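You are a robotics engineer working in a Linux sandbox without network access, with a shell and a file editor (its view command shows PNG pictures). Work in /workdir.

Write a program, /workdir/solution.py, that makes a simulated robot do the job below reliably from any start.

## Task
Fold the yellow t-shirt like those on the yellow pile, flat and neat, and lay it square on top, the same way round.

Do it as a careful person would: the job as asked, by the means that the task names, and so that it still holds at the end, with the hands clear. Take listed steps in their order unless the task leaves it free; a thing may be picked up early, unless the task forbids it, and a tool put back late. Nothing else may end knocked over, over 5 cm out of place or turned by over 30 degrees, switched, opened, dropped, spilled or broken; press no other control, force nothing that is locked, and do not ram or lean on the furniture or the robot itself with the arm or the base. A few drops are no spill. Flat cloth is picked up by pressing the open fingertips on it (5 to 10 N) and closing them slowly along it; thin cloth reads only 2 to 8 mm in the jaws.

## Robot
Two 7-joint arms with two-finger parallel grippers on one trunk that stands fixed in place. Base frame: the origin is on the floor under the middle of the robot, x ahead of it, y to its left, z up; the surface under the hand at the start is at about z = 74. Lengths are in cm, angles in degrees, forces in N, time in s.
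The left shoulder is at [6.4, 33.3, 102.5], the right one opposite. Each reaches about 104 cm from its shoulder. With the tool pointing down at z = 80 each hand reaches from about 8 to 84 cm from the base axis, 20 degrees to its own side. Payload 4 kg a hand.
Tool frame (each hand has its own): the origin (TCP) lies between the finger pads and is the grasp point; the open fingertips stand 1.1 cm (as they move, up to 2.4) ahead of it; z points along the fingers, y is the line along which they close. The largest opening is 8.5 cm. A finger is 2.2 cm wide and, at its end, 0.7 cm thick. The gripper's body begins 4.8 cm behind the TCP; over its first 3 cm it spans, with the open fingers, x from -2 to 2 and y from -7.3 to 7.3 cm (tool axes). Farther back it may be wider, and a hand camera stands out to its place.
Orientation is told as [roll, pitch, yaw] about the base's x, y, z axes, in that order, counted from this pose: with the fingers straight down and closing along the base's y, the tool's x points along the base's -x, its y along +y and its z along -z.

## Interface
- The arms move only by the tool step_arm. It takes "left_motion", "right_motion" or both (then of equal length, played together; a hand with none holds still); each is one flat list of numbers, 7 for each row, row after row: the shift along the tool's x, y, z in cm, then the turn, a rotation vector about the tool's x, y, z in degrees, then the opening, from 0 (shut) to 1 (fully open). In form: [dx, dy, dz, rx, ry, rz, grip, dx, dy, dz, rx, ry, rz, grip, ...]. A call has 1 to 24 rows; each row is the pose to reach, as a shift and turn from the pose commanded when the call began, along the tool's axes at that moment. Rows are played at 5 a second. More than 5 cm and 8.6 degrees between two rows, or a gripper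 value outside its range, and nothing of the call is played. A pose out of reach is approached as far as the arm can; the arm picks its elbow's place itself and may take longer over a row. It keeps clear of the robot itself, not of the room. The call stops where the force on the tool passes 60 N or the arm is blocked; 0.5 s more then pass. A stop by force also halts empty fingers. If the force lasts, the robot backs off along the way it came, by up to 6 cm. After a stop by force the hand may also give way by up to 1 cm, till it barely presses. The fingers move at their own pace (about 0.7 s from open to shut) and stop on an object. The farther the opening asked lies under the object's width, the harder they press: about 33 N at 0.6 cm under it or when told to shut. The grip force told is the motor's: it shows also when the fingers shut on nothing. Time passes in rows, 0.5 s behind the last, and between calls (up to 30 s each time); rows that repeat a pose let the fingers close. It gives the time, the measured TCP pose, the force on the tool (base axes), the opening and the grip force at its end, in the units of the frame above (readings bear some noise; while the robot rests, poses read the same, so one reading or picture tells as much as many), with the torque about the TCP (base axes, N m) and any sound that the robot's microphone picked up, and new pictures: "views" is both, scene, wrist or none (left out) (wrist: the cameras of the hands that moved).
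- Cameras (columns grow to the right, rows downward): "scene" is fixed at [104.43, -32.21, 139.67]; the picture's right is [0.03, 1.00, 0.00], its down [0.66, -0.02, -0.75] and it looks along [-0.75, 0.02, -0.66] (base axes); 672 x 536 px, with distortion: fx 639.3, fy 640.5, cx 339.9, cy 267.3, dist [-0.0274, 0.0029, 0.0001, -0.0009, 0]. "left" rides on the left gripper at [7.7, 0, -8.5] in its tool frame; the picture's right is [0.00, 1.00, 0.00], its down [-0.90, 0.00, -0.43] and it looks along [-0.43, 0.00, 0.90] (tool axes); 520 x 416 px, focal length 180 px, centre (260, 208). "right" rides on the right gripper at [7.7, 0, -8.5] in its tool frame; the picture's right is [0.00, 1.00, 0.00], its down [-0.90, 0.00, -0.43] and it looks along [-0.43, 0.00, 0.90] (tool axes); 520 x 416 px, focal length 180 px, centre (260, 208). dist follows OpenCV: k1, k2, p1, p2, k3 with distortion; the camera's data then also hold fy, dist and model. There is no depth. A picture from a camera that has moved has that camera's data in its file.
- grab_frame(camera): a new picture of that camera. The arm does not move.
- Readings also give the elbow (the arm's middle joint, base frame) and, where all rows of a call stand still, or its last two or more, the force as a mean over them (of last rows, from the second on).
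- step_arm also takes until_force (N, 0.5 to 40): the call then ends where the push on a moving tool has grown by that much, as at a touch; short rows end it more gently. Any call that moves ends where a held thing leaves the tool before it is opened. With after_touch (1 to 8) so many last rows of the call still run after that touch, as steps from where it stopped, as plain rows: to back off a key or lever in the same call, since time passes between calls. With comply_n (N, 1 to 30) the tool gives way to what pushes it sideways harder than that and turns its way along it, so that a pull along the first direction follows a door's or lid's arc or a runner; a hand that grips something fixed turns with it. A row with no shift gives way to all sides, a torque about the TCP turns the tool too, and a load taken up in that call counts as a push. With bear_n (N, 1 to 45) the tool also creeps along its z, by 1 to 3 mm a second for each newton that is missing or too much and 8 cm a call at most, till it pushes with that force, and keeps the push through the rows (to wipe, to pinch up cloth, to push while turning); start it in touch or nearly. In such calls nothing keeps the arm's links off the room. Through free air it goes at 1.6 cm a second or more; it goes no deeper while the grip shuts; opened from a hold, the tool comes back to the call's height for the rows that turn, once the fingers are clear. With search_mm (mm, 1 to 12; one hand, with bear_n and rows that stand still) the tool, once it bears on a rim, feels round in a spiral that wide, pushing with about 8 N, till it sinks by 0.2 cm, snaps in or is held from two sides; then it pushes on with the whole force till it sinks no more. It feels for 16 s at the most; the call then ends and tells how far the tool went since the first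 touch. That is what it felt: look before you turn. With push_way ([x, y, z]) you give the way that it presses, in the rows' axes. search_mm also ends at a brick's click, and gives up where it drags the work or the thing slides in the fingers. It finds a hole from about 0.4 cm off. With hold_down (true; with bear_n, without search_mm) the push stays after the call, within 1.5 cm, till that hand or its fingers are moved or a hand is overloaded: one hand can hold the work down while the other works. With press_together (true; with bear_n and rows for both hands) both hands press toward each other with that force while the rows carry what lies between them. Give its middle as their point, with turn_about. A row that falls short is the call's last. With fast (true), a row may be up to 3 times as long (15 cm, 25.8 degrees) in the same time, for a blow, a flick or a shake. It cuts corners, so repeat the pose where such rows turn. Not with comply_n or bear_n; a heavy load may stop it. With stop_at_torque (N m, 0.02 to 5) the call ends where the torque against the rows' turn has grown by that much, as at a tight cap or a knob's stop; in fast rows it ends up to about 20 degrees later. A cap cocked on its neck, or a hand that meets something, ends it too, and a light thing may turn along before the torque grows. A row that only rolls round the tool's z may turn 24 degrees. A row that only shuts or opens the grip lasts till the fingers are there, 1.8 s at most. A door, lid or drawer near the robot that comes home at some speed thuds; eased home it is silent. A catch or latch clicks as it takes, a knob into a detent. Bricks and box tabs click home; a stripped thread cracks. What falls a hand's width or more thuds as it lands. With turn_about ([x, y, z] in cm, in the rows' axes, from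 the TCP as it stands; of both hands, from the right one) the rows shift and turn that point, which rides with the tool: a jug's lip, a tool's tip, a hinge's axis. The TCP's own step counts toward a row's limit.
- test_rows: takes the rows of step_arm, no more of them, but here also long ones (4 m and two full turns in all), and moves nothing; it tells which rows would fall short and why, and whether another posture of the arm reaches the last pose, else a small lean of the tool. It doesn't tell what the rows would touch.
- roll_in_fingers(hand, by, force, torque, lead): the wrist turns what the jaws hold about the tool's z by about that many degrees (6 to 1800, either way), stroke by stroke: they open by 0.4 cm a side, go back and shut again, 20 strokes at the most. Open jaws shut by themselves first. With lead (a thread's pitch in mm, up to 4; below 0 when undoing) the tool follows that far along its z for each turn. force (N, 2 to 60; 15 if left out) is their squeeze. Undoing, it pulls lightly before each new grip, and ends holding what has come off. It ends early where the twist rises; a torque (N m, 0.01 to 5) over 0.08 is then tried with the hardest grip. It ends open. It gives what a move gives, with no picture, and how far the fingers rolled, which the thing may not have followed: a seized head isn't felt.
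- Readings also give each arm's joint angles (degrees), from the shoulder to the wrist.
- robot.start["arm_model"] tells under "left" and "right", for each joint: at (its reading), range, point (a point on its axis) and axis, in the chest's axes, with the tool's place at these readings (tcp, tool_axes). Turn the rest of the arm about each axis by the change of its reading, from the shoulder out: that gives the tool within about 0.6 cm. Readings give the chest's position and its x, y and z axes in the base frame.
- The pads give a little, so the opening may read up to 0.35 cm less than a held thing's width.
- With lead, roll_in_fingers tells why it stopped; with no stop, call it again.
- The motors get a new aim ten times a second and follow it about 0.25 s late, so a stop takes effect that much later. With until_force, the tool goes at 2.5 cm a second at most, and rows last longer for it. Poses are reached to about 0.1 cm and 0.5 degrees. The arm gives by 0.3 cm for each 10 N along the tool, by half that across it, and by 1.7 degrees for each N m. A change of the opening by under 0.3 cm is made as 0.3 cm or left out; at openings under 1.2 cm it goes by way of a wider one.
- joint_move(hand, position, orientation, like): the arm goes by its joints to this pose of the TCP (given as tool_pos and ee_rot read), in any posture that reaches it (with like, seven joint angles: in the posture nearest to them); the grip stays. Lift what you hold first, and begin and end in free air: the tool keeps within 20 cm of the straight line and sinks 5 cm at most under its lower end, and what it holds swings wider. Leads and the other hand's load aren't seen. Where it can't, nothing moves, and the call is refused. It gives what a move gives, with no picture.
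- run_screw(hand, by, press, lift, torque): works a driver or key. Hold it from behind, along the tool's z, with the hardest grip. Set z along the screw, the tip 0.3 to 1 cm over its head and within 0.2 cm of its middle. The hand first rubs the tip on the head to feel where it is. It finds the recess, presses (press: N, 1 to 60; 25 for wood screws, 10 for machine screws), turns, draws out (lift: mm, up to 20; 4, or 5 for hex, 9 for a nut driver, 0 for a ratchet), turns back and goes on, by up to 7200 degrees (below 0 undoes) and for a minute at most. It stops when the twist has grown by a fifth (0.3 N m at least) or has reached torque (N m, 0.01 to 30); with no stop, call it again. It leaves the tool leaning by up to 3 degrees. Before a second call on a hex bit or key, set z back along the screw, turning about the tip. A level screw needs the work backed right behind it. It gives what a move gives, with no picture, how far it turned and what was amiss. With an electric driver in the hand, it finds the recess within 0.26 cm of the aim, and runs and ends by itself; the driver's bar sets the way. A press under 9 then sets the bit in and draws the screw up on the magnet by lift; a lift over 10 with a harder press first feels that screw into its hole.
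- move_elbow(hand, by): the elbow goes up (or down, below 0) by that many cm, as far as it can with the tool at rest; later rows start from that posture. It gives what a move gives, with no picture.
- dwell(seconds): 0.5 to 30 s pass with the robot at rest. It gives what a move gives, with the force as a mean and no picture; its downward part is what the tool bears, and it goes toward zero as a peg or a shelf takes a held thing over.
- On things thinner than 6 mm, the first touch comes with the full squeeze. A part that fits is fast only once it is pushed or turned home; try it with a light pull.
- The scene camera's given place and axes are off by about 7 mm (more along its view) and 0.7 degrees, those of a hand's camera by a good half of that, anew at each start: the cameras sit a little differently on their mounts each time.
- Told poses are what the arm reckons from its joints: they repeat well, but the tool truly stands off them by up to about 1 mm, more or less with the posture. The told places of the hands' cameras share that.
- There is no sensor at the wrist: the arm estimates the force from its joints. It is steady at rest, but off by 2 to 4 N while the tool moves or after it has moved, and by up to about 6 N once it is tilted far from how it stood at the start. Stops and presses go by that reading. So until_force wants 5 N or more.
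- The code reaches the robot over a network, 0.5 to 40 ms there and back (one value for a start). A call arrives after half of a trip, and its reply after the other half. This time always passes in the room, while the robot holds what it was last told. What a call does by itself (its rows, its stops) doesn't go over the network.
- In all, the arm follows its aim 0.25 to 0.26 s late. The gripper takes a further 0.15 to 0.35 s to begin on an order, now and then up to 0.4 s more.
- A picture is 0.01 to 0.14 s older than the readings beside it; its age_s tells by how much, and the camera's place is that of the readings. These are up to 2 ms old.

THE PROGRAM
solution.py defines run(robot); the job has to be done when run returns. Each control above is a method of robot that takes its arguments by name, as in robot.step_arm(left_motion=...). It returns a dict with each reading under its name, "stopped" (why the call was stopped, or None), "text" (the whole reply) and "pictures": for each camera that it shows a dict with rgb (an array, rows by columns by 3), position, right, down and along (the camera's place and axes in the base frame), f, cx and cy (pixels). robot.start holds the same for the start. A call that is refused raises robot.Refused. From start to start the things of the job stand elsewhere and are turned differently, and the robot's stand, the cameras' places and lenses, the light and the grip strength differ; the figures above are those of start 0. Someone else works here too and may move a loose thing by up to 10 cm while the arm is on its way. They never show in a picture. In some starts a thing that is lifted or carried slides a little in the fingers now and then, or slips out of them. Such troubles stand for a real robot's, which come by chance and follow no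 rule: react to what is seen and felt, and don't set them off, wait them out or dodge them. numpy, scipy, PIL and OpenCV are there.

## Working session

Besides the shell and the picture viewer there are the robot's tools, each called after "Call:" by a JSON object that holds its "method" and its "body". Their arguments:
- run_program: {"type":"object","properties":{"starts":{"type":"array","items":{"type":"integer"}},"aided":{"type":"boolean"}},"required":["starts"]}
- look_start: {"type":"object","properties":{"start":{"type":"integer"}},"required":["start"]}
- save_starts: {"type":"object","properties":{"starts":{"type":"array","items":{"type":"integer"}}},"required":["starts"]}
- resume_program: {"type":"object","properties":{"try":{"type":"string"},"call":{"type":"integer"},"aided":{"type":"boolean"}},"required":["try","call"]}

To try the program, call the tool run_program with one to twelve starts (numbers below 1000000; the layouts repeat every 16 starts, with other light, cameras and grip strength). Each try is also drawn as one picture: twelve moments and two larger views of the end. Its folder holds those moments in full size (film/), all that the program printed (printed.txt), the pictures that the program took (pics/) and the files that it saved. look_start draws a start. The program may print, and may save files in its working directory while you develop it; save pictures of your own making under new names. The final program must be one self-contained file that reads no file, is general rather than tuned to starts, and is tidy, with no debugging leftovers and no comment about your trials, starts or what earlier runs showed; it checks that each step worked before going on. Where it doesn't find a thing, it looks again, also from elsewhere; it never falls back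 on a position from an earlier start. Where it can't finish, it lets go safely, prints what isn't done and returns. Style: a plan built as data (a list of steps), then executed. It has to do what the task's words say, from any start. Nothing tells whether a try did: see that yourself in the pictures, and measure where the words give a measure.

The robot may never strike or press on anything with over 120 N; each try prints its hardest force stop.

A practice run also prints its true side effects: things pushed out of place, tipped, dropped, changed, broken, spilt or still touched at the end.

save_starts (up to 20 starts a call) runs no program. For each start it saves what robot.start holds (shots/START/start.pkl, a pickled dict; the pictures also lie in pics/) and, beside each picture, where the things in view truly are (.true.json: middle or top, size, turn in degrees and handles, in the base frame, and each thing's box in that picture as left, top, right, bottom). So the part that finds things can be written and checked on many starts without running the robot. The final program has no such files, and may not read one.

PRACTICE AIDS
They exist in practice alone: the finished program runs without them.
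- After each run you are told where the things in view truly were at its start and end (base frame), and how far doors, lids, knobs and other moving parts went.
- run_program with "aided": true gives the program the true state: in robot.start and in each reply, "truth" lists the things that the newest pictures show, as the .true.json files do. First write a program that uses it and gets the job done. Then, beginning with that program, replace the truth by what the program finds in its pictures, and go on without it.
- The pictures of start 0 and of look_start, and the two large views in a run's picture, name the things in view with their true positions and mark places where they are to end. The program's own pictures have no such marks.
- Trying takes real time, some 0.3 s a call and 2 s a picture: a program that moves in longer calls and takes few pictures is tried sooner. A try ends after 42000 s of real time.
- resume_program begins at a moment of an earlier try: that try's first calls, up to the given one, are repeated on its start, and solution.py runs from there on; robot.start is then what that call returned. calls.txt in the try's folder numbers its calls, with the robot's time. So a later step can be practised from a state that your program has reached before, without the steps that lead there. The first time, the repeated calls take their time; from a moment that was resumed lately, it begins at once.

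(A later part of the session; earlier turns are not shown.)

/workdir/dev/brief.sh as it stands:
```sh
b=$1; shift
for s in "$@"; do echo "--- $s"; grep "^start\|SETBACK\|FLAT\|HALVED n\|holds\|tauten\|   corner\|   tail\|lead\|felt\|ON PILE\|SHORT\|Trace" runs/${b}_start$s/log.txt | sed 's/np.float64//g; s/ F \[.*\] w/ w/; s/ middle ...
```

View /workdir/pics/v.png

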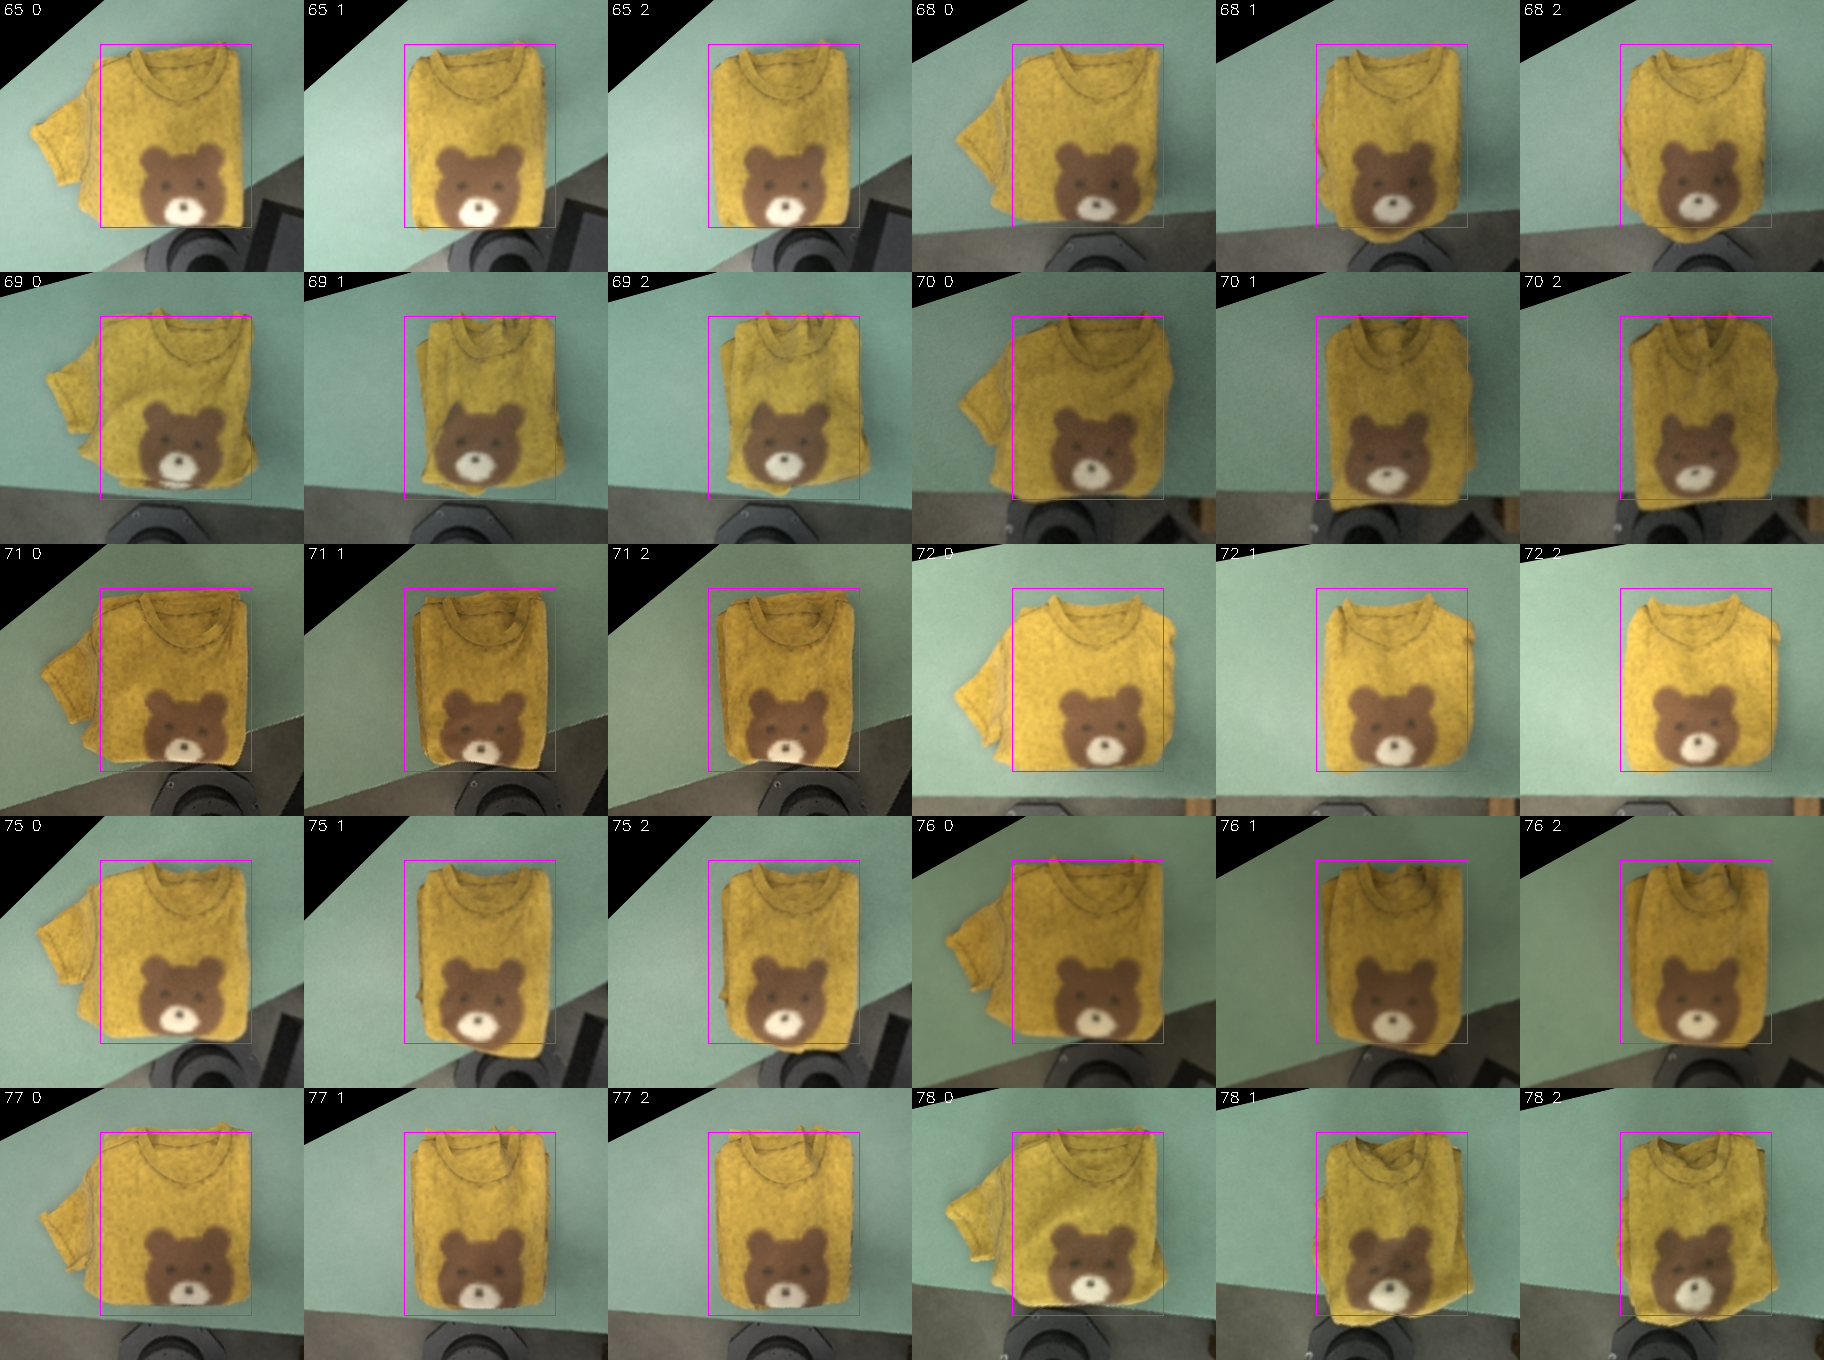

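```bash
cd /workdir; wc -l dev/*.py solution.py; cat dev/d_job.py
```

```text
    83 dev/a_head.py
    17 dev/ann.py
    19 dev/ann2.py
   362 dev/b_arm.py
    97 dev/base.py
   273 dev/c_see.py
   871 dev/d_job.py
   691 dev/d_job9.py
    19 dev/during.py
    47 dev/e2.py
   244 dev/e3.py
    60 dev/e4.py
     9 dev/ed.py
    14 dev/flats.py
     5 dev/key.py
    16 dev/lay16.py
    68 dev/lib.py
    17 dev/load.py
   105 dev/mock.py
    21 dev/mockrun.py
    23 dev/onpile.py
    15 dev/ortho.py
     3 dev/pl16.py
    14 dev/places.py
    52 dev/see.py
    12 dev/sheet.py
    10 dev/sheet2.py
    14 dev/side.py
  1332 dev/sol9.py
    22 dev/strip.py
    15 dev/t1.py
    32 dev/topmap.py
    14 dev/vs.py
   113 dev/world.py
  1594 solution.py
  6303 total


# ---------------------------------------------------------------- the table and what stands on it

CORNERS = np.array([(-1, -1), (1, -1), (1, 1), (-1, 1)])
HELD = 0.08                                     # the least opening that means cloth in the jaws
ROUNDING = np.array([0.45, 0.6])                # rounded edges make a pile look this much smaller on each side
PARKED = 2.0                                    # how near to its goal the pile is pushed
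CURVING = 1.4                                   # the most degrees that it is turned in a centimetre's push


class Bench(Arms):
    """Looks at the table, and keeps track of its free room and of the pile."""

    def __init__(self, robot):
        super().__init__(robot)
        self.balance = {hand: Balance() for hand in HANDS}
        self.balance['scene'] = lambda shot: shot  #dev
        self.shots = [self.balance[hand](robot.start["pictures"][hand]) for hand in HANDS]
        self.into = self.edge = self.inside = self.room = None
        self.pile = self.home = self.half = self.top = None
        self.overlap = np.zeros(2)              # how far a shirt laid on the pile shifts the middle of its outline
        self.misses = 0

    def picture(self, hand):
        return self.balance[hand](self.call("grab_frame", camera=hand)["pictures"][hand])

    def aside(self):
        """A shift of the viewpoint that changes with every fruitless look."""
        return way(137 * self.misses) * min(6 * self.misses, 14)

    def rest_pose(self, hand):
        heading = angle(self.into) + (20 if hand == "left" else -15)
        return above(SHOULDER[hand][:2] + 52 * way(heading), 32), tool(heading, 12), FULL_OPEN

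    def look(self, place, height, hand="right"):
        """A hand's picture from over a place; the other hand, if it is empty, keeps out of it."""
        goals, idle = {hand: view_pose(hand, place, height)}, other(hand)
        if self.opening[idle] > 0 and apart(self.tip(idle), self.rest_pose(idle)[0]) > 3:
            goals[idle] = self.rest_pose(idle)
        self.travel(goals)
        return self.picture(hand)

    def map_table(self):
        green = table_seen(self.shots)
        cloth = np.any([sample_mask(shot, above(ROOM.xy, 0), is_cloth(shot)) for shot in self.shots], 0)
        self.inside = np.minimum(ROOM.depth(hull(largest(green))), ROOM.xy @ self.into - self.edge)
        self.room = ROOM.depth(~opened((self.inside > 1.5) & ~green & ~grown(cloth, 4), 3))
        cv2.imwrite('map.png', np.dstack([np.clip(self.room * 20, 0, 255), np.clip(self.inside * 20, 0, 255), cloth * 255]).astype(np.uint8))  #dev

    def survey(self):
        seen = table_seen(self.shots[:2])
        if seen.sum() * ROOM.cell ** 2 < 300:
            self.go({hand: view_pose(hand, SHOULDER[hand][:2] + (50, 0) + self.aside(), 55) for hand in HANDS})
            self.shots[:2] = [self.picture(hand) for hand in HANDS]
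            raise Setback("the table is not in view")
        self.into, near = front_edge(largest(seen))
        self.edge = near + 1.2                  # the table's green front face makes its edge look nearer
        goals = {}
        for hand, x, y, height in (("left", -18, 25, 46), ("right", -20, 29, 54)):
            foot = SHOULDER[hand][:2] + self.into * (self.edge - SHOULDER[hand][:2] @ self.into)
            goals[hand] = view_pose(hand, Frame(foot, self.into).at(x, y) + self.aside(), height)
        self.go({hand: self.unwinding(hand, goals[hand]) for hand in HANDS}, goals, fast=True)
        self.shots += [self.picture(hand) for hand in HANDS]
        self.straighten(HANDS)
        self.map_table()

    def back_off(self, shift):
        with suppress(Setback):                 # losing touch may end this move early
            self.go({"right": (self.tip("right") + shift,), "rows": 2})

    def pile_gap(self, xy, pile=None):
        """Distance from the pile, whose shirts do not lie quite flush."""
        x, y = (pile or self.pile).own(xy)
        return np.maximum(np.abs(x) - self.half[0] - 0.5, np.abs(y - 0.8) - self.half[1] - 0.8)

    def free(self, xy):
        return np.minimum(ROOM.read(self.room, xy), self.pile_gap(xy))

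    def shirt_view(self, shot, place, radius=42, height=0.4):
        """The cloth on the table, without the pile."""
        eye = np.array(shot["position"])

        def allowed(level):
            sights = [eye + (level - eye) * (TABLE_Z + z - eye[2]) / (level[..., 2:] - eye[2])
                      for z in np.linspace(0, self.top, 4)]
            return (ROOM.read(self.inside, level[..., :2]) > -2) & (self.pile_gap(np.array(sights)[..., :2]) > 0.5).all(0)

        return View(shot, place, height, radius, allowed)

    def pile_view(self, shot, place, height):
        return View(shot, place, height, 22, lambda level: apart(level[..., :2], place) < 21)

    def find_pile(self):
        """Knows the pile by its print and outline, and feels how high it is."""
        fits, level = [], 5
        for shot in self.shots[-2:]:
            brown = sample_mask(shot, above(ROOM.xy, level), is_print(shot)) & (self.inside > 0)
            count, patches = cv2.connectedComponents(opened(brown, 2).astype(np.uint8))
            for patch in range(1, count):
                with suppress(Setback):
                    fits.append(self.pile_view(shot, ROOM.xy[patches == patch].mean(0), level).fit_folded())
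        frame, size, misfit = min(fits, key=lambda fit: fit[2], default=(None, None, np.inf))
        log('   pile candidates', [(r1(f[0].origin), r1(f[1]), round(f[2], 2)) for f in fits])  #dev
        if misfit > 2.5:
            self.misses += 1
            raise Setback("no pile is in view")
        middle = frame.at(0, size[1] / 2)
        self.travel({"right": (above(middle, 17), tool(bearing("right", middle)), 3), "left": self.rest_pose("left")})
        self.go({"right": (above(middle, 11),)})
        touched = self.go({"right": (above(middle, 1),), "step": 0.5}, until_force=6)
        self.top = self.tip("right")[2] - TABLE_Z
        self.go({"right": (self.tip("right") + 5 * UP,)})
        if not touched or self.top > 10:
            raise Setback("the pile's top was not felt")
        self.half = None
        self.measure_pile(Frame(middle, frame.up))
        self.home = self.pile

    def measure_pile(self, expected):
        """Finds the pile's middle and axes near the expected ones; the first time, also its size."""
        for attempt in range(3):
            place = expected.origin + 5 * attempt * way(120 * attempt)
            shot = self.look(place, self.top + 34 + 5 * attempt)
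            with suppress(Setback):
                view = self.pile_view(shot, place, self.top - 1)
                if self.half is None:
                    frame, size, misfit = view.fit_folded()
                else:
                    size = 2 * (self.half - ROUNDING)
                    frame, _, misfit = view.fit(lambda: folded_shape(*size), Frame(expected.at(0, -self.half[1]), expected.up), most=4)
                    misfit = np.median(np.abs(misfit))
                view.draw(f'v{self.calls:03d}_pile', frame, folded_shape(*size))  #dev
                if misfit < 1.5:
                    self.half = size / 2 + ROUNDING
                    self.pile = Frame(frame.at(*((0, size[1] / 2 + 0.1) - self.overlap)), frame.up)
                    log(f'[{self.calls}] t={self.state["clock"]} pile', r1(self.pile.origin), round(angle(frame.up), 1), 'expected', r1(expected.origin), 'size', r1(size), 'misfit', round(misfit, 2), 'top', round(self.top, 2), 'truth', [(t['centre'], wrap(t['yaw'] + 90)) for k, t in self.truths.items() if k != 'shirt'])  #dev
                    return shot
        raise Setback("the pile is not where it was expected")

    def pushing_points(self, start, end, shares):
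        """Where the pushed face is touched, and its inward normal, at shares of the arc that takes the pile from one frame to another."""
        stroke, turn = end.origin - start.origin, turn_between(start.up, end.up)
        sides = np.array([start.right, start.up, -start.right, -start.up])
        side = np.argmax(turned(sides, turn / 2) @ stroke)
        ahead, course = turned(sides[side], turn * shares), turned(stroke, turn * (shares - 0.5))
        middle = start.origin + np.outer(shares, stroke) - np.outer(np.radians(turn) * shares * (1 - shares) / 2, left_of(stroke))
        lever = np.radians(turn) * (self.half @ self.half) / 3 / np.linalg.norm(stroke)
        return middle - course * self.half[side % 2] / (course[0] @ ahead[0]) - lever * left_of(ahead), ahead

    def first_stroke(self, goal, room):
        """Where the first push is to end: it runs along one of the pile's axes, aslant and curved only as far as
        friction allows. Of two pushes, the roomier order is taken."""
        def cost(start, end):
            if apart(start.origin, end.origin) < PARKED:
                return 0
            (touch,), (ahead,) = self.pushing_points(start, end, np.zeros(1))
            fingers, corners = touch - 3.3 * ahead, end.at(*(CORNERS * self.half).T)
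            return (5 + over(11 - ROOM.read(room, fingers)) ** 2 / 8 + over(27 - apart(fingers, SHOULDER["right"][:2])) ** 2 / 8
                    + (over(2 - ROOM.read(room, corners)) ** 2 + over(-4 - ROOM.read(self.inside, corners)) ** 2).sum())

        pile, turn = self.pile, turn_between(self.pile.up, goal.up)
        midway = Frame(pile.origin, turned(pile.up, turn / 2))
        x, y = midway.own(goal.origin)
        strokes = np.array([(np.clip(x, -abs(y) / 5, abs(y) / 5), y), (x, np.clip(y, -abs(x) / 5, abs(x) / 5))])
        stops = [Frame(midway.at(*stroke), turned(pile.up, np.clip(turn, -CURVING * far, CURVING * far)))
                 for stroke, far in zip(strokes, apart(strokes, 0)) if far >= min(3, apart(strokes, 0).max())]
        return min(stops, key=lambda stop: cost(pile, stop) + cost(stop, goal) + abs(turn_between(stop.up, goal.up)) / 10)

    @staticmethod
    def pushing_pose(place, ahead, backward):
        """Both fingertips stand at the lowest shirt; close to the shoulder the hand rolls aside, and one pushes."""
        choices = tool(angle(ahead), 10, np.array(sorted(range(-40, 41, 5), key=abs)))
        axes = choices[np.argmin(over(strain("right", above(place, 1.3), choices[..., 2]) + 0.3))]
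        if backward or abs(axes[2, 1]) < 0.2:
            return above(place, 1.2), tool(angle(-ahead)) if backward else axes, 5.5
        return above(place + 1.6 * np.sign(axes[2, 1]) * axes[:2, 1], 0.5 + sag(axes)), axes, 2.5

    def push_pile(self, end):
        """Slides the pile with the fingertips on its lowest shirt."""
        touches, aheads = self.pushing_points(self.pile, end, np.linspace(0, 1, 5))
        backward = np.abs(wrap(angle(aheads) - bearing("right", touches))).max() > 125
        for gap in (3.3, 5.8):
            tip, axes, opening = self.pushing_pose(touches[0] - gap * aheads[0], aheads[0], backward)
            log('   push', r1(self.pile.own(end.origin)), 'turn', round(turn_between(self.pile.up, end.up)), 'from', r1(tip), 'roll', round(np.degrees(np.arcsin(axes[2, 1]))), 'lean', round(np.degrees(np.arcsin(axes[2, 0]))))  #dev
            self.travel({"right": (above(tip[:2], self.top + 13), axes, opening)})
            self.go({"right": (above(tip[:2], self.top + 3), axes)})
            self.go({"right": (tip, axes), "step": 0.5}, until_force=8)
            raised = self.tip("right")[2] - tip[2]
            if raised < 0.7:
                break
        else:
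            raise Setback("there is no room for the fingers beside the pile")
        poses = [self.pushing_pose(touch - 0.8 * ahead, ahead, backward) for touch, ahead in zip(touches, aheads)]
        blocked = self.go(*[{"right": (tip + raised * UP, *rest), "step": 0.5} for tip, *rest in poses], until_force=20)
        self.show(f'pushed, blocked {blocked}'); self.picture('scene')  #dev
        reached = self.tip("right")
        self.back_off(np.r_[-2 * aheads[-1], 1])
        self.measure_pile(Frame(end.origin + (reached - poses[-1][0])[:2], self.pile.up if blocked else end.up))
        if blocked:
            raise Setback("the pile does not slide")

    def move_pile(self, goal, shirt=None, near=PARKED):
        """Slides the pile into a frame, keeping clear of the shirt in a view."""
        room = self.room if shirt is None else np.minimum(self.room, 4 - shirt.grid.read(shirt.depth, ROOM.xy))
        for _ in range(6):
            if apart(self.pile.origin, goal.origin) < near:
                return
            self.push_pile(self.first_stroke(goal, room))
        raise Setback("the pile does not go where it is pushed")

    def return_pile(self):
        """Slides the pile back to where it stood; if it is left turned, out and back once more."""
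        self.move_pile(self.home, near=3)
        turn = turn_between(self.pile.up, self.home.up)
        if abs(turn) > 18:
            self.push_pile(Frame(self.pile.at(-8, 0), turned(self.pile.up, turn.clip(-8 * CURVING, 8 * CURVING))))
            self.move_pile(self.home, near=3)
        if abs(turn_between(self.pile.up, self.home.up)) > 25:
            raise Setback("the pile stands turned against how it stood")


# ---------------------------------------------------------------- handling cloth

@dataclass
class Grip:
    """A place to pinch, and the direction from the cloth's edge inward."""
    place: np.ndarray
    inward: np.ndarray
    headings: tuple = ()                        # where the hand may face; if given, only the outer finger gathers
    opening: float = 3.2
    least: float = 0.17                         # the opening that means a good hold


def facing(direction):
    """The headings of a hand whose jaws close across this direction."""
    return angle(direction), angle(-direction)


def ramp(drop, drag):
    """The way (distance from its end, height) along which cloth that hangs down by `drop` is laid and dragged."""
    return [(drop + drag, drop + 3), (drop - 3, drop - 4)]


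class Hands(Bench):
    """Pinches, lays and lets go of cloth."""

    def __init__(self, robot):
        super().__init__(robot)
        self.taken = {}                         # each hand's pose just after its last pinch

    def holding(self):
        return [hand for hand in HANDS if self.opening[hand] == 0 and HELD <= self.width(hand) < 1.5]
< truncated lines 291-677 >
...wist(parked, RIGHT, -10)) / 45) ** 2
                + apart(frames.at(0, 33), self.place) / 40 + lean_needed("right", frames.at(RIGHT, 42), 0).clip(0) / 8)
        return self.best_frame(frames, HALVED_STATIONS, HALVED_ROOM, cost)

    def fold_half(self):
        """Hangs the shirt by the middles of its sides and lays it down, the hem's half underneath."""
        flat, self.shirt, self.hem_next = self.shirt, self.halved_place(), False
        middle = flat.at(0, flat.own(self.view.emblem)[1] - PRINT + HALF)
        headings = facing(way(angle(flat.right) - 0.35 * wrap(angle(self.shirt.up) - angle(flat.up))))
        log('   HALVED at', self.uv(self.shirt.at(0, 33)), 'up', round(wrap(angle(self.shirt.up) - angle(self.into))))  #dev
        self.take("waist", {hand: Grip(middle + out * (min(self.view.extent(middle, out), BODY + 1) - 1.7), -out, headings)
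                            for hand, out in zip(HANDS, (-flat.right, flat.right))})
        half, trail = self.span() / 2 + 1, self.shirt.up
        self.lay({"left": self.shirt.at(-half, HALF), "right": self.shirt.at(half, HALF)}, trail, ramp(HALF, 4), 1.1, LAYING)
        self.let_go({hand: -1.5 * trail for hand in HANDS})
        self.place = self.shirt.at(0, 33)

    def see_halved(self):
        """Finds the halved shirt's axes from its fold and its print. If it does not lie well, it is opened again by its sleeves."""
        view = self.look_at_shirt(40, 0.6)
        if view.area(view.print) < 50:
            raise Setback("the halved shirt does not show its print")
        fold, _, misfit = view.fit(lambda: both_sides(((1, 0), (13, 0), 6)), Frame(view.emblem - 4.5 * self.shirt.up, self.shirt.up))
        x, y = fold.own(view.grid.xy[view.print])
        self.shirt = shirt = Frame(fold.at(x.mean(), y.max() - EARS), fold.up)
        self.place, self.collar, near = shirt.at(0, 33), view.collar(shirt), EARS - y.max()
        far = [view.extent(shirt.at(at, 0), shirt.up) for at in (-13, LEFT, RIGHT, 13)]
        sides = [view.extent(shirt.at(0, near + 2), out) for out in (-shirt.right, shirt.right)]
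        self.edges = near, max(LENGTH - 0.3, far[1], far[2])
        log(f'[{self.calls}] t={self.state["clock"]} HALVED near {near:.1f} far {r1(far)} sides {r1(sides)} crooked {np.abs(misfit).mean():.2f} wrinkles {view.wrinkles(shirt, 20, near + 1, 39):.2f} print {view.area(view.print):.0f} collar {self.collar}'); view.draw(f'v{self.calls:03d}_halved', shirt, flat_shape()); self.tell(shirt)  #dev
        if (abs(near - 21.3) > 2.1 or min(far) < 38.5 or max(far) > LENGTH + 2.5 or min(sides) < BODY - 3
                or np.abs(misfit).mean() > 0.8 or view.wrinkles(shirt, 20, near + 1, 39) > 0.3):
            grips, cost = self.end_grips("sleeve")
            if cost < 9:
                self.clear_place()
                self.take("sleeve", grips)
                self.lay_flat("sleeve")
            raise Setback("the halves did not lie neatly on each other")

    def fetch_pile(self):
        """Measures the pile anew, for someone may have moved it, and slides it into the reach of both hands."""
        before = self.pile
        self.measure_pile(before)
        if apart(self.pile.origin, before.origin) > 3:
            self.home = Frame(self.home.origin + self.pile.origin - before.origin,
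                              turned(self.home.up, turn_between(before.up, self.pile.up)))
        self.move_pile(self.parking, self.view, 3.5)

    def line_ends(self, left_x, right_x):
        """Both ends of a side fold's line: at the cross fold, and at the shoulder, where the hem lies underneath."""
        near = self.edges[0]
        return self.shirt.at(left_x, near + 1.5), self.shirt.at(right_x, min(2 * near - 1.8, 41.3))

    def take_halved(self):
        """Pinches the line of the right side fold through all layers."""
        self.see_halved()
        shirt, (left, right) = self.shirt, self.line_ends(RIGHT, RIGHT + self.collar)
        planned = self.stances({hand: above(self.pile.at(*at), self.top + 2) for hand, at in zip(HANDS, PILE_STATIONS[0])},
                               {"left": facing(self.pile.up)[:1], "right": facing(self.pile.up)}, STACKING)
        headings = {hand: [heading_of(planned[hand]) + angle(right - left) - angle(self.pile.up)] for hand in HANDS}
        self.take("waist", {"left": Grip(left, shirt.up, headings["left"], 3.6, 0.27),
                            "right": Grip(right, -shirt.up, headings["right"], 4.0, 0.27)}, rest=0.6)
        self.parts["right"] = None
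        log('   TWIST halved', [round(wrap(2 * (heading_of(self.axes(h)) - angle(shirt.up))) / 2) for h in HANDS], 'lean', [round(np.degrees(np.arcsin(self.axes(h)[2, 0]))) for h in HANDS])  #dev

    def fold_right(self):
        """Lays the shirt on the pile from the left, so that its right side comes to lie under it."""
        levels = np.array([self.shirt.own(self.tip(hand)[:2])[1] for hand in HANDS]) - np.mean(self.edges) + 0.7
        log('   held at', r1([self.shirt.own(self.tip(h)[:2]) for h in HANDS]), 'middle', round(np.mean(self.edges), 1))  #dev
        self.stacked = True
        self.lay({hand: self.pile.at(RIGHT - 0.8, y) for hand, y in zip(HANDS, levels)}, -self.pile.right,
                 [(27, 24), (19, 18)], 2.0, STACKING, self.top, 2.5)
        self.let_go({hand: 1.5 * self.pile.right for hand in HANDS})

    def find_on_pile(self, view):
        """Finds the shirt's axes on the pile, and gives how far its print and collar lie from their places."""
        if not view.face_up:
            raise Setback("the shirt's print does not show on the pile")
        x, y = self.pile.own(view.grid.xy[view.print])
        self.shirt = Frame(self.pile.at(x.mean(), y.max() - EARS), self.pile.up)
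        self.collar = view.collar(self.shirt)
        rx, ry = self.pile.own(view.rim); log(f'[{self.calls}] t={self.state["clock"]} ON PILE x {r1([rx.min(), rx.max()])} y {r1([ry.min(), ry.max()])} half {r1(self.half)} print off {x.mean():.1f} {y.max() - EARS + np.mean(self.edges):.1f} collar {x.mean() + self.collar:.1f} area {view.area(view.print):.0f} wrinkles {view.wrinkles(self.pile, 16, -10, 6):.2f} overlap {r1(self.overlap)}'); view.draw(f'v{self.calls:03d}_stacked', Frame(self.pile.at(0, -20), self.pile.up), (CORNERS * self.half + (0, 20)).T); self.picture('scene'); self.tell(self.pile); self.picture('left')  #dev
        return max(abs(x.mean()), abs(x.mean() + self.collar), abs(y.max() - EARS + np.mean(self.edges)))

    def check_right(self):
        view = self.pile_view(self.look(self.pile.origin, self.top + 34), self.pile.origin, self.top + 1.2)
        if type(self.robot).__name__ == 'Mock': self.shirt = Frame(self.pile.at(0, -33), self.pile.up); return  #dev
        x = self.pile.own(view.rim)[0]
        if self.find_on_pile(view) > 3.5 or x.max() > self.half[0] + 3 or x.min() > -self.half[0] - 1.5:
            raise Setback("the shirt's face does not lie on the pile with its left side hanging over")

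    def fold_left(self):
        """Pinches the line of the left side fold, raises it until that side hangs free, and lays it back."""
        pile, x = self.pile, LEFT - self.pile.own(self.shirt.origin)[0]
        self.take(None, {hand: Grip(place, pile.right, facing(pile.up), 3.7, 0.27) for hand, place in zip(HANDS, self.line_ends(x, x))},
                  rest=self.top + 0.6, clear=2)
        log('   held at', r1([pile.own(self.tip(h)[:2]) for h in HANDS]))  #dev
        log('   TWIST left', [round(wrap(2 * (heading_of(self.axes(h)) - angle(pile.up))) / 2) for h in HANDS], 'lean', [round(np.degrees(np.arcsin(self.axes(h)[2, 0]))) for h in HANDS])  #dev
        self.lay({hand: pile.at(LEFT + 0.8, pile.own(self.tip(hand)[:2])[1]) for hand in HANDS}, pile.right,
                 V['path'], 2.0, STACKING, self.top, 2.5)
        self.let_go({hand: -1.5 * pile.right for hand in HANDS})

    def pat(self):
        """Pats the side folds flat, and feels that the shirt is there."""
        with suppress(Setback): self.check_stack()  #dev
        points, felt = [self.pile.at(*at) for at in PATS], []
        axes = self.stances({"right": above(points[1], self.top + 2)}, {"right": facing(self.pile.right)}, PINCHING)["right"]
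        self.travel({"right": (above(points[0], self.top + 14), axes, 6.5), "left": self.rest_pose("left")})
        for point in points:
            self.go({"right": (above(self.tip("right")[:2], self.top + 7),)}, {"right": (above(point, self.top + 7),)},
                    {"right": (above(point, self.top + 4.5),)})
            self.go({"right": (above(point, self.top - 1),), "step": 0.5}, until_force=6)
            felt.append(self.tip("right")[2] + 0.55 - TABLE_Z - self.top)   # open fingers are a little shorter
            self.back_off(5 * UP)
        self.go({"right": (self.tip("right") + 4 * UP,)})
        log('   felt', r1(felt))  #dev
        self.stacked = max(felt) > 0.5
        if min(felt) < 0.3:
            raise Setback("the shirt does not cover the pile")

    def check_stack(self):
        pile, self.overlap = self.pile, np.zeros(2)
        view = self.pile_view(self.measure_pile(pile), pile.origin, self.top + 1.5)
        self.overlap, self.pile = np.array(pile.own(self.pile.origin)), pile
        if type(self.robot).__name__ == 'Mock': return  #dev
        overhang = (np.abs(pile.own(view.rim)).max(1) - self.half).max()
        log('   overhang', round(overhang, 1))  #dev
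        if self.find_on_pile(view) > 3 or overhang > 2.3 or view.wrinkles(pile, 16, -10, 6) > 0.45:
            raise Setback("the shirt does not lie neatly on the pile")

    def carrier(self, height):
        """A hand that holds the shirt above this height, by a known part if possible."""
        hands = [hand for hand in HANDS[::-1] if hand in self.holding() and self.tip(hand)[2] > TABLE_Z + height]
        return max(hands, key=lambda hand: self.parts[hand] is not None, default=None)

    def clear(self, hands):
        """Opens these hands and takes them out of the way."""
        shut = {hand: np.zeros(2) for hand in hands if self.opening[hand] == 0}
        if shut:
            self.let_go(shut)
        if self.into is not None:
            self.travel({hand: self.rest_pose(hand) for hand in hands})

    def recover(self, carrier):
        """After a setback: clears the hands, but for one that is to carry on with the shirt."""
        back = {hand: self.taken[hand] for hand in self.holding()
                if hand in self.taken and 3 < apart(self.tip(hand), self.taken[hand][0]) < 22}
        if back and not carrier:
            with suppress(Setback):
                self.go(back)
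        for _ in range(3):
            with suppress(Setback):
                self.straighten(HANDS, 45)
                return self.clear([hand for hand in HANDS if hand != carrier])

    def put_down(self, hand):
        """Lays down the shirt that hangs from a hand."""
        top, end = above(self.spot.at(-4, 42), 50), above(self.spot.at(-8, 10), 6)
        with suppress(Setback):
            self.go({hand: (above(self.tip(hand)[:2], 45),)}, {hand: (top, tool(bearing(hand, top)))}, {hand: (end, tool(bearing(hand, end)))})
        self.recover(None)


@dataclass
class Step:
    aim: str
    action: Callable
    fallback: str                               # the step to go back to when this one does not work out
    carry: float = 16                           # a hand that then holds the shirt higher than this draws it out anew


PLAN = [
    Step("map the table", Job.survey, "map the table"),
    Step("find the pile", Job.find_pile, "map the table"),
    Step("choose the working place", Job.choose_places, "map the table"),
    Step("clear the working place", Job.clear_place, "clear the working place"),
    Step("pick up the shirt", Job.pick_up, "pick up the shirt"),
    Step("draw the shirt out", Job.draw_out, "pick up the shirt", carry=1),
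    Step("lay the shirt by its diagonal", Job.lay_diagonal, "pick up the shirt", carry=0),
    Step("open the shirt out", Job.open_out, "pick up the shirt"),
    Step("see how the shirt lies", Job.see_open, "pick up the shirt"),
    Step("spread the shirt", Job.spread, "see how the shirt lies"),
    Step("fold the shirt in half", Job.fold_half, "see how the shirt lies"),
    Step("check the halved shirt", Job.see_halved, "see how the shirt lies"),
    Step("bring the pile in reach of both hands", Job.fetch_pile, "bring the pile in reach of both hands"),
    Step("take the halved shirt", Job.take_halved, "check the halved shirt"),
    Step("lay the shirt on the pile with its right side under", Job.fold_right, "check the first side fold", carry=12),
    Step("check the first side fold", Job.check_right, "clear the working place"),
    Step("fold the left side under", Job.fold_left, "check the first side fold", carry=np.inf),
    Step("pat the shirt flat", Job.pat, "clear the working place"),
    Step("check the shirt on the pile", Job.check_stack, "clear the working place"),
    Step("put the pile back", Job.return_pile, "put the pile back"),
]
MOST_SETBACKS, MOST_SECONDS = 12, 700


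def run(robot):
    variants(robot)  #dev
    job, aims = Job(robot), [step.aim for step in PLAN]
    at, failed = 0, []
    while at < len(PLAN):
        step = PLAN[at]
        log(f'== {step.aim} t={job.state["clock"]} call {job.calls}')  #dev
        if job.state['clock'] > V['stop'] + 60 * (13 < at) and at != 8: log('END (cut)'); return  #dev
        try:
            step.action(job)
            if at > 3: job.picture('scene')  #dev
            at += 1
        except (Setback, ValueError, IndexError, KeyError, TypeError) as trouble:
            if not isinstance(trouble, Setback): import traceback; log(traceback.format_exc())  #dev
            print(f"Could not {step.aim}: {trouble}.")
            log('   SETBACK', trouble); job.show('setback'); job.picture('scene')  #dev
            if job.state['clock'] > V['stop']: log('END (cut)'); return  #dev
            failed.append(step.aim)
            spent = len(failed) > MOST_SETBACKS or job.state["clock"] > MOST_SECONDS
            carrier = job.carrier(step.carry)
            job.recover(carrier)
            if carrier and (spent or failed[-3:] == [step.aim] * 3 or not job.place_is_clear()):
                job.put_down(carrier)
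                at = aims.index("clear the working place")
            else:
                at = aims.index("draw the shirt out" if carrier else step.fallback)
            if spent:
                at = min(at, aims.index(step.aim)) if carrier else aims.index(step.aim)
                break
    undone = aims[at:]
    if undone and job.home is not None:
        with suppress(Setback):
            job.return_pile()
            undone.pop()
    print("Not done: " + "; ".join(undone) + "." if undone else "The shirt lies folded on the pile.")
    log('END', job.state['clock'], undone)  #dev
```

```bash
cd /workdir; bash dev/brief.sh 017 74 79 | cut -c1-260
```

```text
--- 74
start 0 {'path': [(13, 13.8), (7.3, 9.3)], 'stop': 520}
   lead neck False
   tail 40.0 False
   tauten 38.1 -> 45.0 of 45.0 taut False w 0.44 0.2
   corner True [17.9, 17.1] 17.5 effort 0.0 area 762
   tauten 15.8 -> 20.5 of 30.5 taut True w 0.24 0.44
[63] t=134.9 FLAT top 1.26 max 3.4 low 4.09 wrinkles 0.27 area 956 print 26 at [-1.2, 24.1] collar -4.0 turn -21 slack 1.00
   holds [('sleeve', (1.9), [[-14.5, 25.7], [9.0, 32.8]]), ('hem', (8.7), [[-0.7, 1.1], [13.6, 6.1]])]
   tauten 23.7 -> 40.1 of 42.0 taut True w 0.51 0.44
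[78] t=168.4 FLAT top 1.38 max 3.8 low 5.58 wrinkles 0.06 area 1048 print 86 at [0.3, 33.7] collar 0.5 turn 5 slack 1.15
   holds [('hem', (1.4), [[-14.3, 11.6], [13.5, 10.4]]), ('shoulder', (8.0), [[-14.5, 37.2], [15.0, 39.4]])]
   tauten 28.0 -> 31.2 of 31.5 taut False w 0.44 0.51
[91] t=202.8 FLAT top 0.25 max 0.8 low 0.67 wrinkles 0.11 area 1342 print 90 at [-0.4, 26.3] collar -0.25 turn -1 slack 1.30
[104] t=233.4 HALVED near 21.0 far [38.3, 41.8, 42.3, 39.3] sides [15.7, 16.4] crooked 0.04 wrinkles 0.06 print 90 collar 0.75
   tauten 35.5 -> 41.6 of 42.0 taut False w 0.61 0.61
   SETBACK the halves did not lie neatly on each other
[120] t=274.2 FLAT top 2.33 max 6.7 low 3.66 wrinkles 0.43 area 954 print 7 at [-1.4, 20.8] collar 4.0 turn -33 slack 1.30
   holds [('shoulder', (42.8), [[-13.1, 26.7], [7.4, 41.9]]), ('hem', (0.4), [[-9.9, 2.7], [15.3, 13.7]])]
   SETBACK the shirt does not come to lie flat
   lead neck True
   tail 33.7 False
   tauten 31.7 -> 39.6 of 39.7 taut False w 0.37 0.31
   corner True [14.2, 21.1] 21.6 effort 0.0 area 783
   tauten 20.0 -> 23.9 of 30.5 taut True w 0.31 0.48
[163] t=365.8 FLAT top 2.90 max 9.3 low 5.26 wrinkles 0.42 area 717 print 0 at [1.5, 23.4] collar -4.0 turn -14 slack 1.00
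   SETBACK the shirt does not lie open and face up
   lead None False
   tail 37.7 True
   tail 40.3 False
   tauten 38.4 -> 44.8 of 45.0 taut False w 0.54 0.44
   corner False [16.6, 14.9] 16.1 effort 0.0 area 630
   SETBACK no second corner shows
   lead sleeve True
   tail 40.1 False
   tauten 38.2 -> 45.0 of 45.0 taut False w 0.37 0.41
   corner False [11.9, 25.1] 27.1 effort 0.0 area 1022
[241] t=520.2 FLAT top 1.67 max 5.7 low 2.27 wrinkles 0.15 area 1050 print 0 at [-1.0, 21.3] collar -2.5 turn -109 slack 1.00
   holds [('hem', (0.0), [[-10.6, -0.9], [12.3, 8.7]]), ('shoulder', (71.4), [[-9.8, 42.0], [11.0, 38.7]])]
--- 79
start 1 {'path': [(9, 11.8), (7, 9)], 'stop': 520}
   lead neck False
   tail 39.4 False
   tauten 37.9 -> 45.0 of 45.0 taut False w 0.45 0.47
   corner True [10.8, 25.3] 27.6 effort 0.0 area 943
   tauten 26.2 -> 30.2 of 30.5 taut False w 0.47 0.28
[63] t=136.8 FLAT top 0.51 max 1.1 low 1.15 wrinkles 0.38 area 1317 print 84 at [-0.5, 25.4] collar -0.25 turn 1 slack 1.00
   holds [('shoulder', (0.1), [[-13.3, 35.8], [13.4, 37.4]]), ('hem', (0.1), [[-14.2, 1.9], [10.8, 2.4]])]
   tauten 27.2 -> 30.4 of 30.7 taut False w 0.2 0.33
[77] t=168.2 FLAT top 0.26 max 0.9 low 0.21 wrinkles 0.26 area 1470 print 88 at [-0.9, 26.3] collar 0.0 turn -4 slack 1.15
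   holds [('hem', (0.0), [[-14.4, 1.3], [13.9, 2.3]]), ('shoulder', (0.2), [[-13.6, 36.9], [13.5, 38.8]])]
   tauten 28.0 -> 31.4 of 31.5 taut False w 0.28 0.33
[90] t=201.2 FLAT top 0.30 max 0.6 low 0.45 wrinkles 0.43 area 1450 print 92 at [-1.4, 25.9] collar -0.5 turn -1 slack 1.30
   holds [('shoulder', (0.2), [[-13.6, 36.7], [13.3, 37.8]]), ('hem', (0.1), [[-15.0, 1.4], [14.2, 1.8]])]
   tauten 27.3 -> 30.3 of 30.8 taut True w 0.25 0.35
[103] t=232.5 FLAT top 0.34 max 0.8 low 0.33 wrinkles 0.31 area 1485 print 90 at [-1.3, 26.7] collar 0.25 turn -2 slack 1.45
   holds [('hem', (0.0), [[-14.8, 1.7], [14.2, 2.3]]), ('shoulder', (0.2), [[-13.6, 37.3], [13.5, 38.4]])]
   tauten 28.8 -> 31.8 of 32.3 taut True w 0.28 0.33
[116] t=265.3 FLAT top 0.33 max 0.8 low 0.40 wrinkles 0.32 area 1464 print 90 at [-1.3, 26.4] collar -0.25 turn -2 slack 1.60
[129] t=290.7 HALVED near 21.8 far [43.6, 43.6, 43.8, 43.6] sides [15.1, 17.9] crooked 0.06 wrinkles 0.42 print 89 collar 1.5
   tauten 36.0 -> 42.0 of 42.0 taut False w 0.28 0.45
   SETBACK the halves did not lie neatly on each other
[145] t=331.7 FLAT top 0.68 max 2.6 low 2.48 wrinkles 0.30 area 1279 print 78 at [-0.7, 30.8] collar 0.5 turn 5 slack 1.60
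   holds [('shoulder', (0.2), [[-13.7, 37.2], [13.8, 36.7]]), ('hem', (0.1), [[-14.3, 6.1], [13.8, 6.9]])]
   tauten 27.7 -> 30.9 of 31.2 taut False w 0.28 0.4
[159] t=363.2 FLAT top 0.40 max 1.1 low 0.51 wrinkles 0.31 area 1448 print 85 at [-0.7, 28.1] collar -0.25 turn 1 slack 1.75
[172] t=392.1 HALVED near 22.9 far [45.6, 47.2, 46.9, 45.8] sides [19.6, 17.1] crooked 0.09 wrinkles 0.22 print 79 collar -0.5
   tauten 38.9 -> 42.4 of 42.4 taut False w 0.35 0.4
   SETBACK the halves did not lie neatly on each other
[189] t=432.3 FLAT top 1.21 max 3.3 low 4.30 wrinkles 0.12 area 1180 print 96 at [-0.0, 33.9] collar 0.25 turn 3 slack 1.75
   holds [('shoulder', (0.2), [[-14.3, 37.4], [14.3, 38.2]]), ('hem', (0.0), [[-14.1, 8.9], [13.9, 9.5]])]
   tauten 29.0 -> 31.4 of 32.5 taut True w 0.28 0.4
[203] t=466.9 FLAT top 1.39 max 3.8 low 4.33 wrinkles 0.18 area 1169 print 97 at [0.0, 34.1] collar 0.0 turn -1 slack 1.90
   holds [('hem', (0.0), [[-14.2, 9.2], [13.9, 9.2]]), ('shoulder', (0.2), [[-14.1, 37.9], [14.4, 37.9]])]
   SETBACK the shirt does not come to lie flat
[207] t=472.1 FLAT top 1.35 max 3.7 low 4.38 wrinkles 0.17 area 1166 print 96 at [-0.1, 34.2] collar 0.0 turn -1 slack 1.90
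   holds [('hem', (0.0), [[-14.3, 9.4], [14.1, 9.4]]), ('shoulder', (0.2), [[-14.3, 37.9], [14.5, 38.2]])]
   SETBACK the shirt does not come to lie flat
   lead neck True
   tail 29.1 False
   tauten 27.1 -> 35.1 of 35.1 taut False w 0.53 0.45
```

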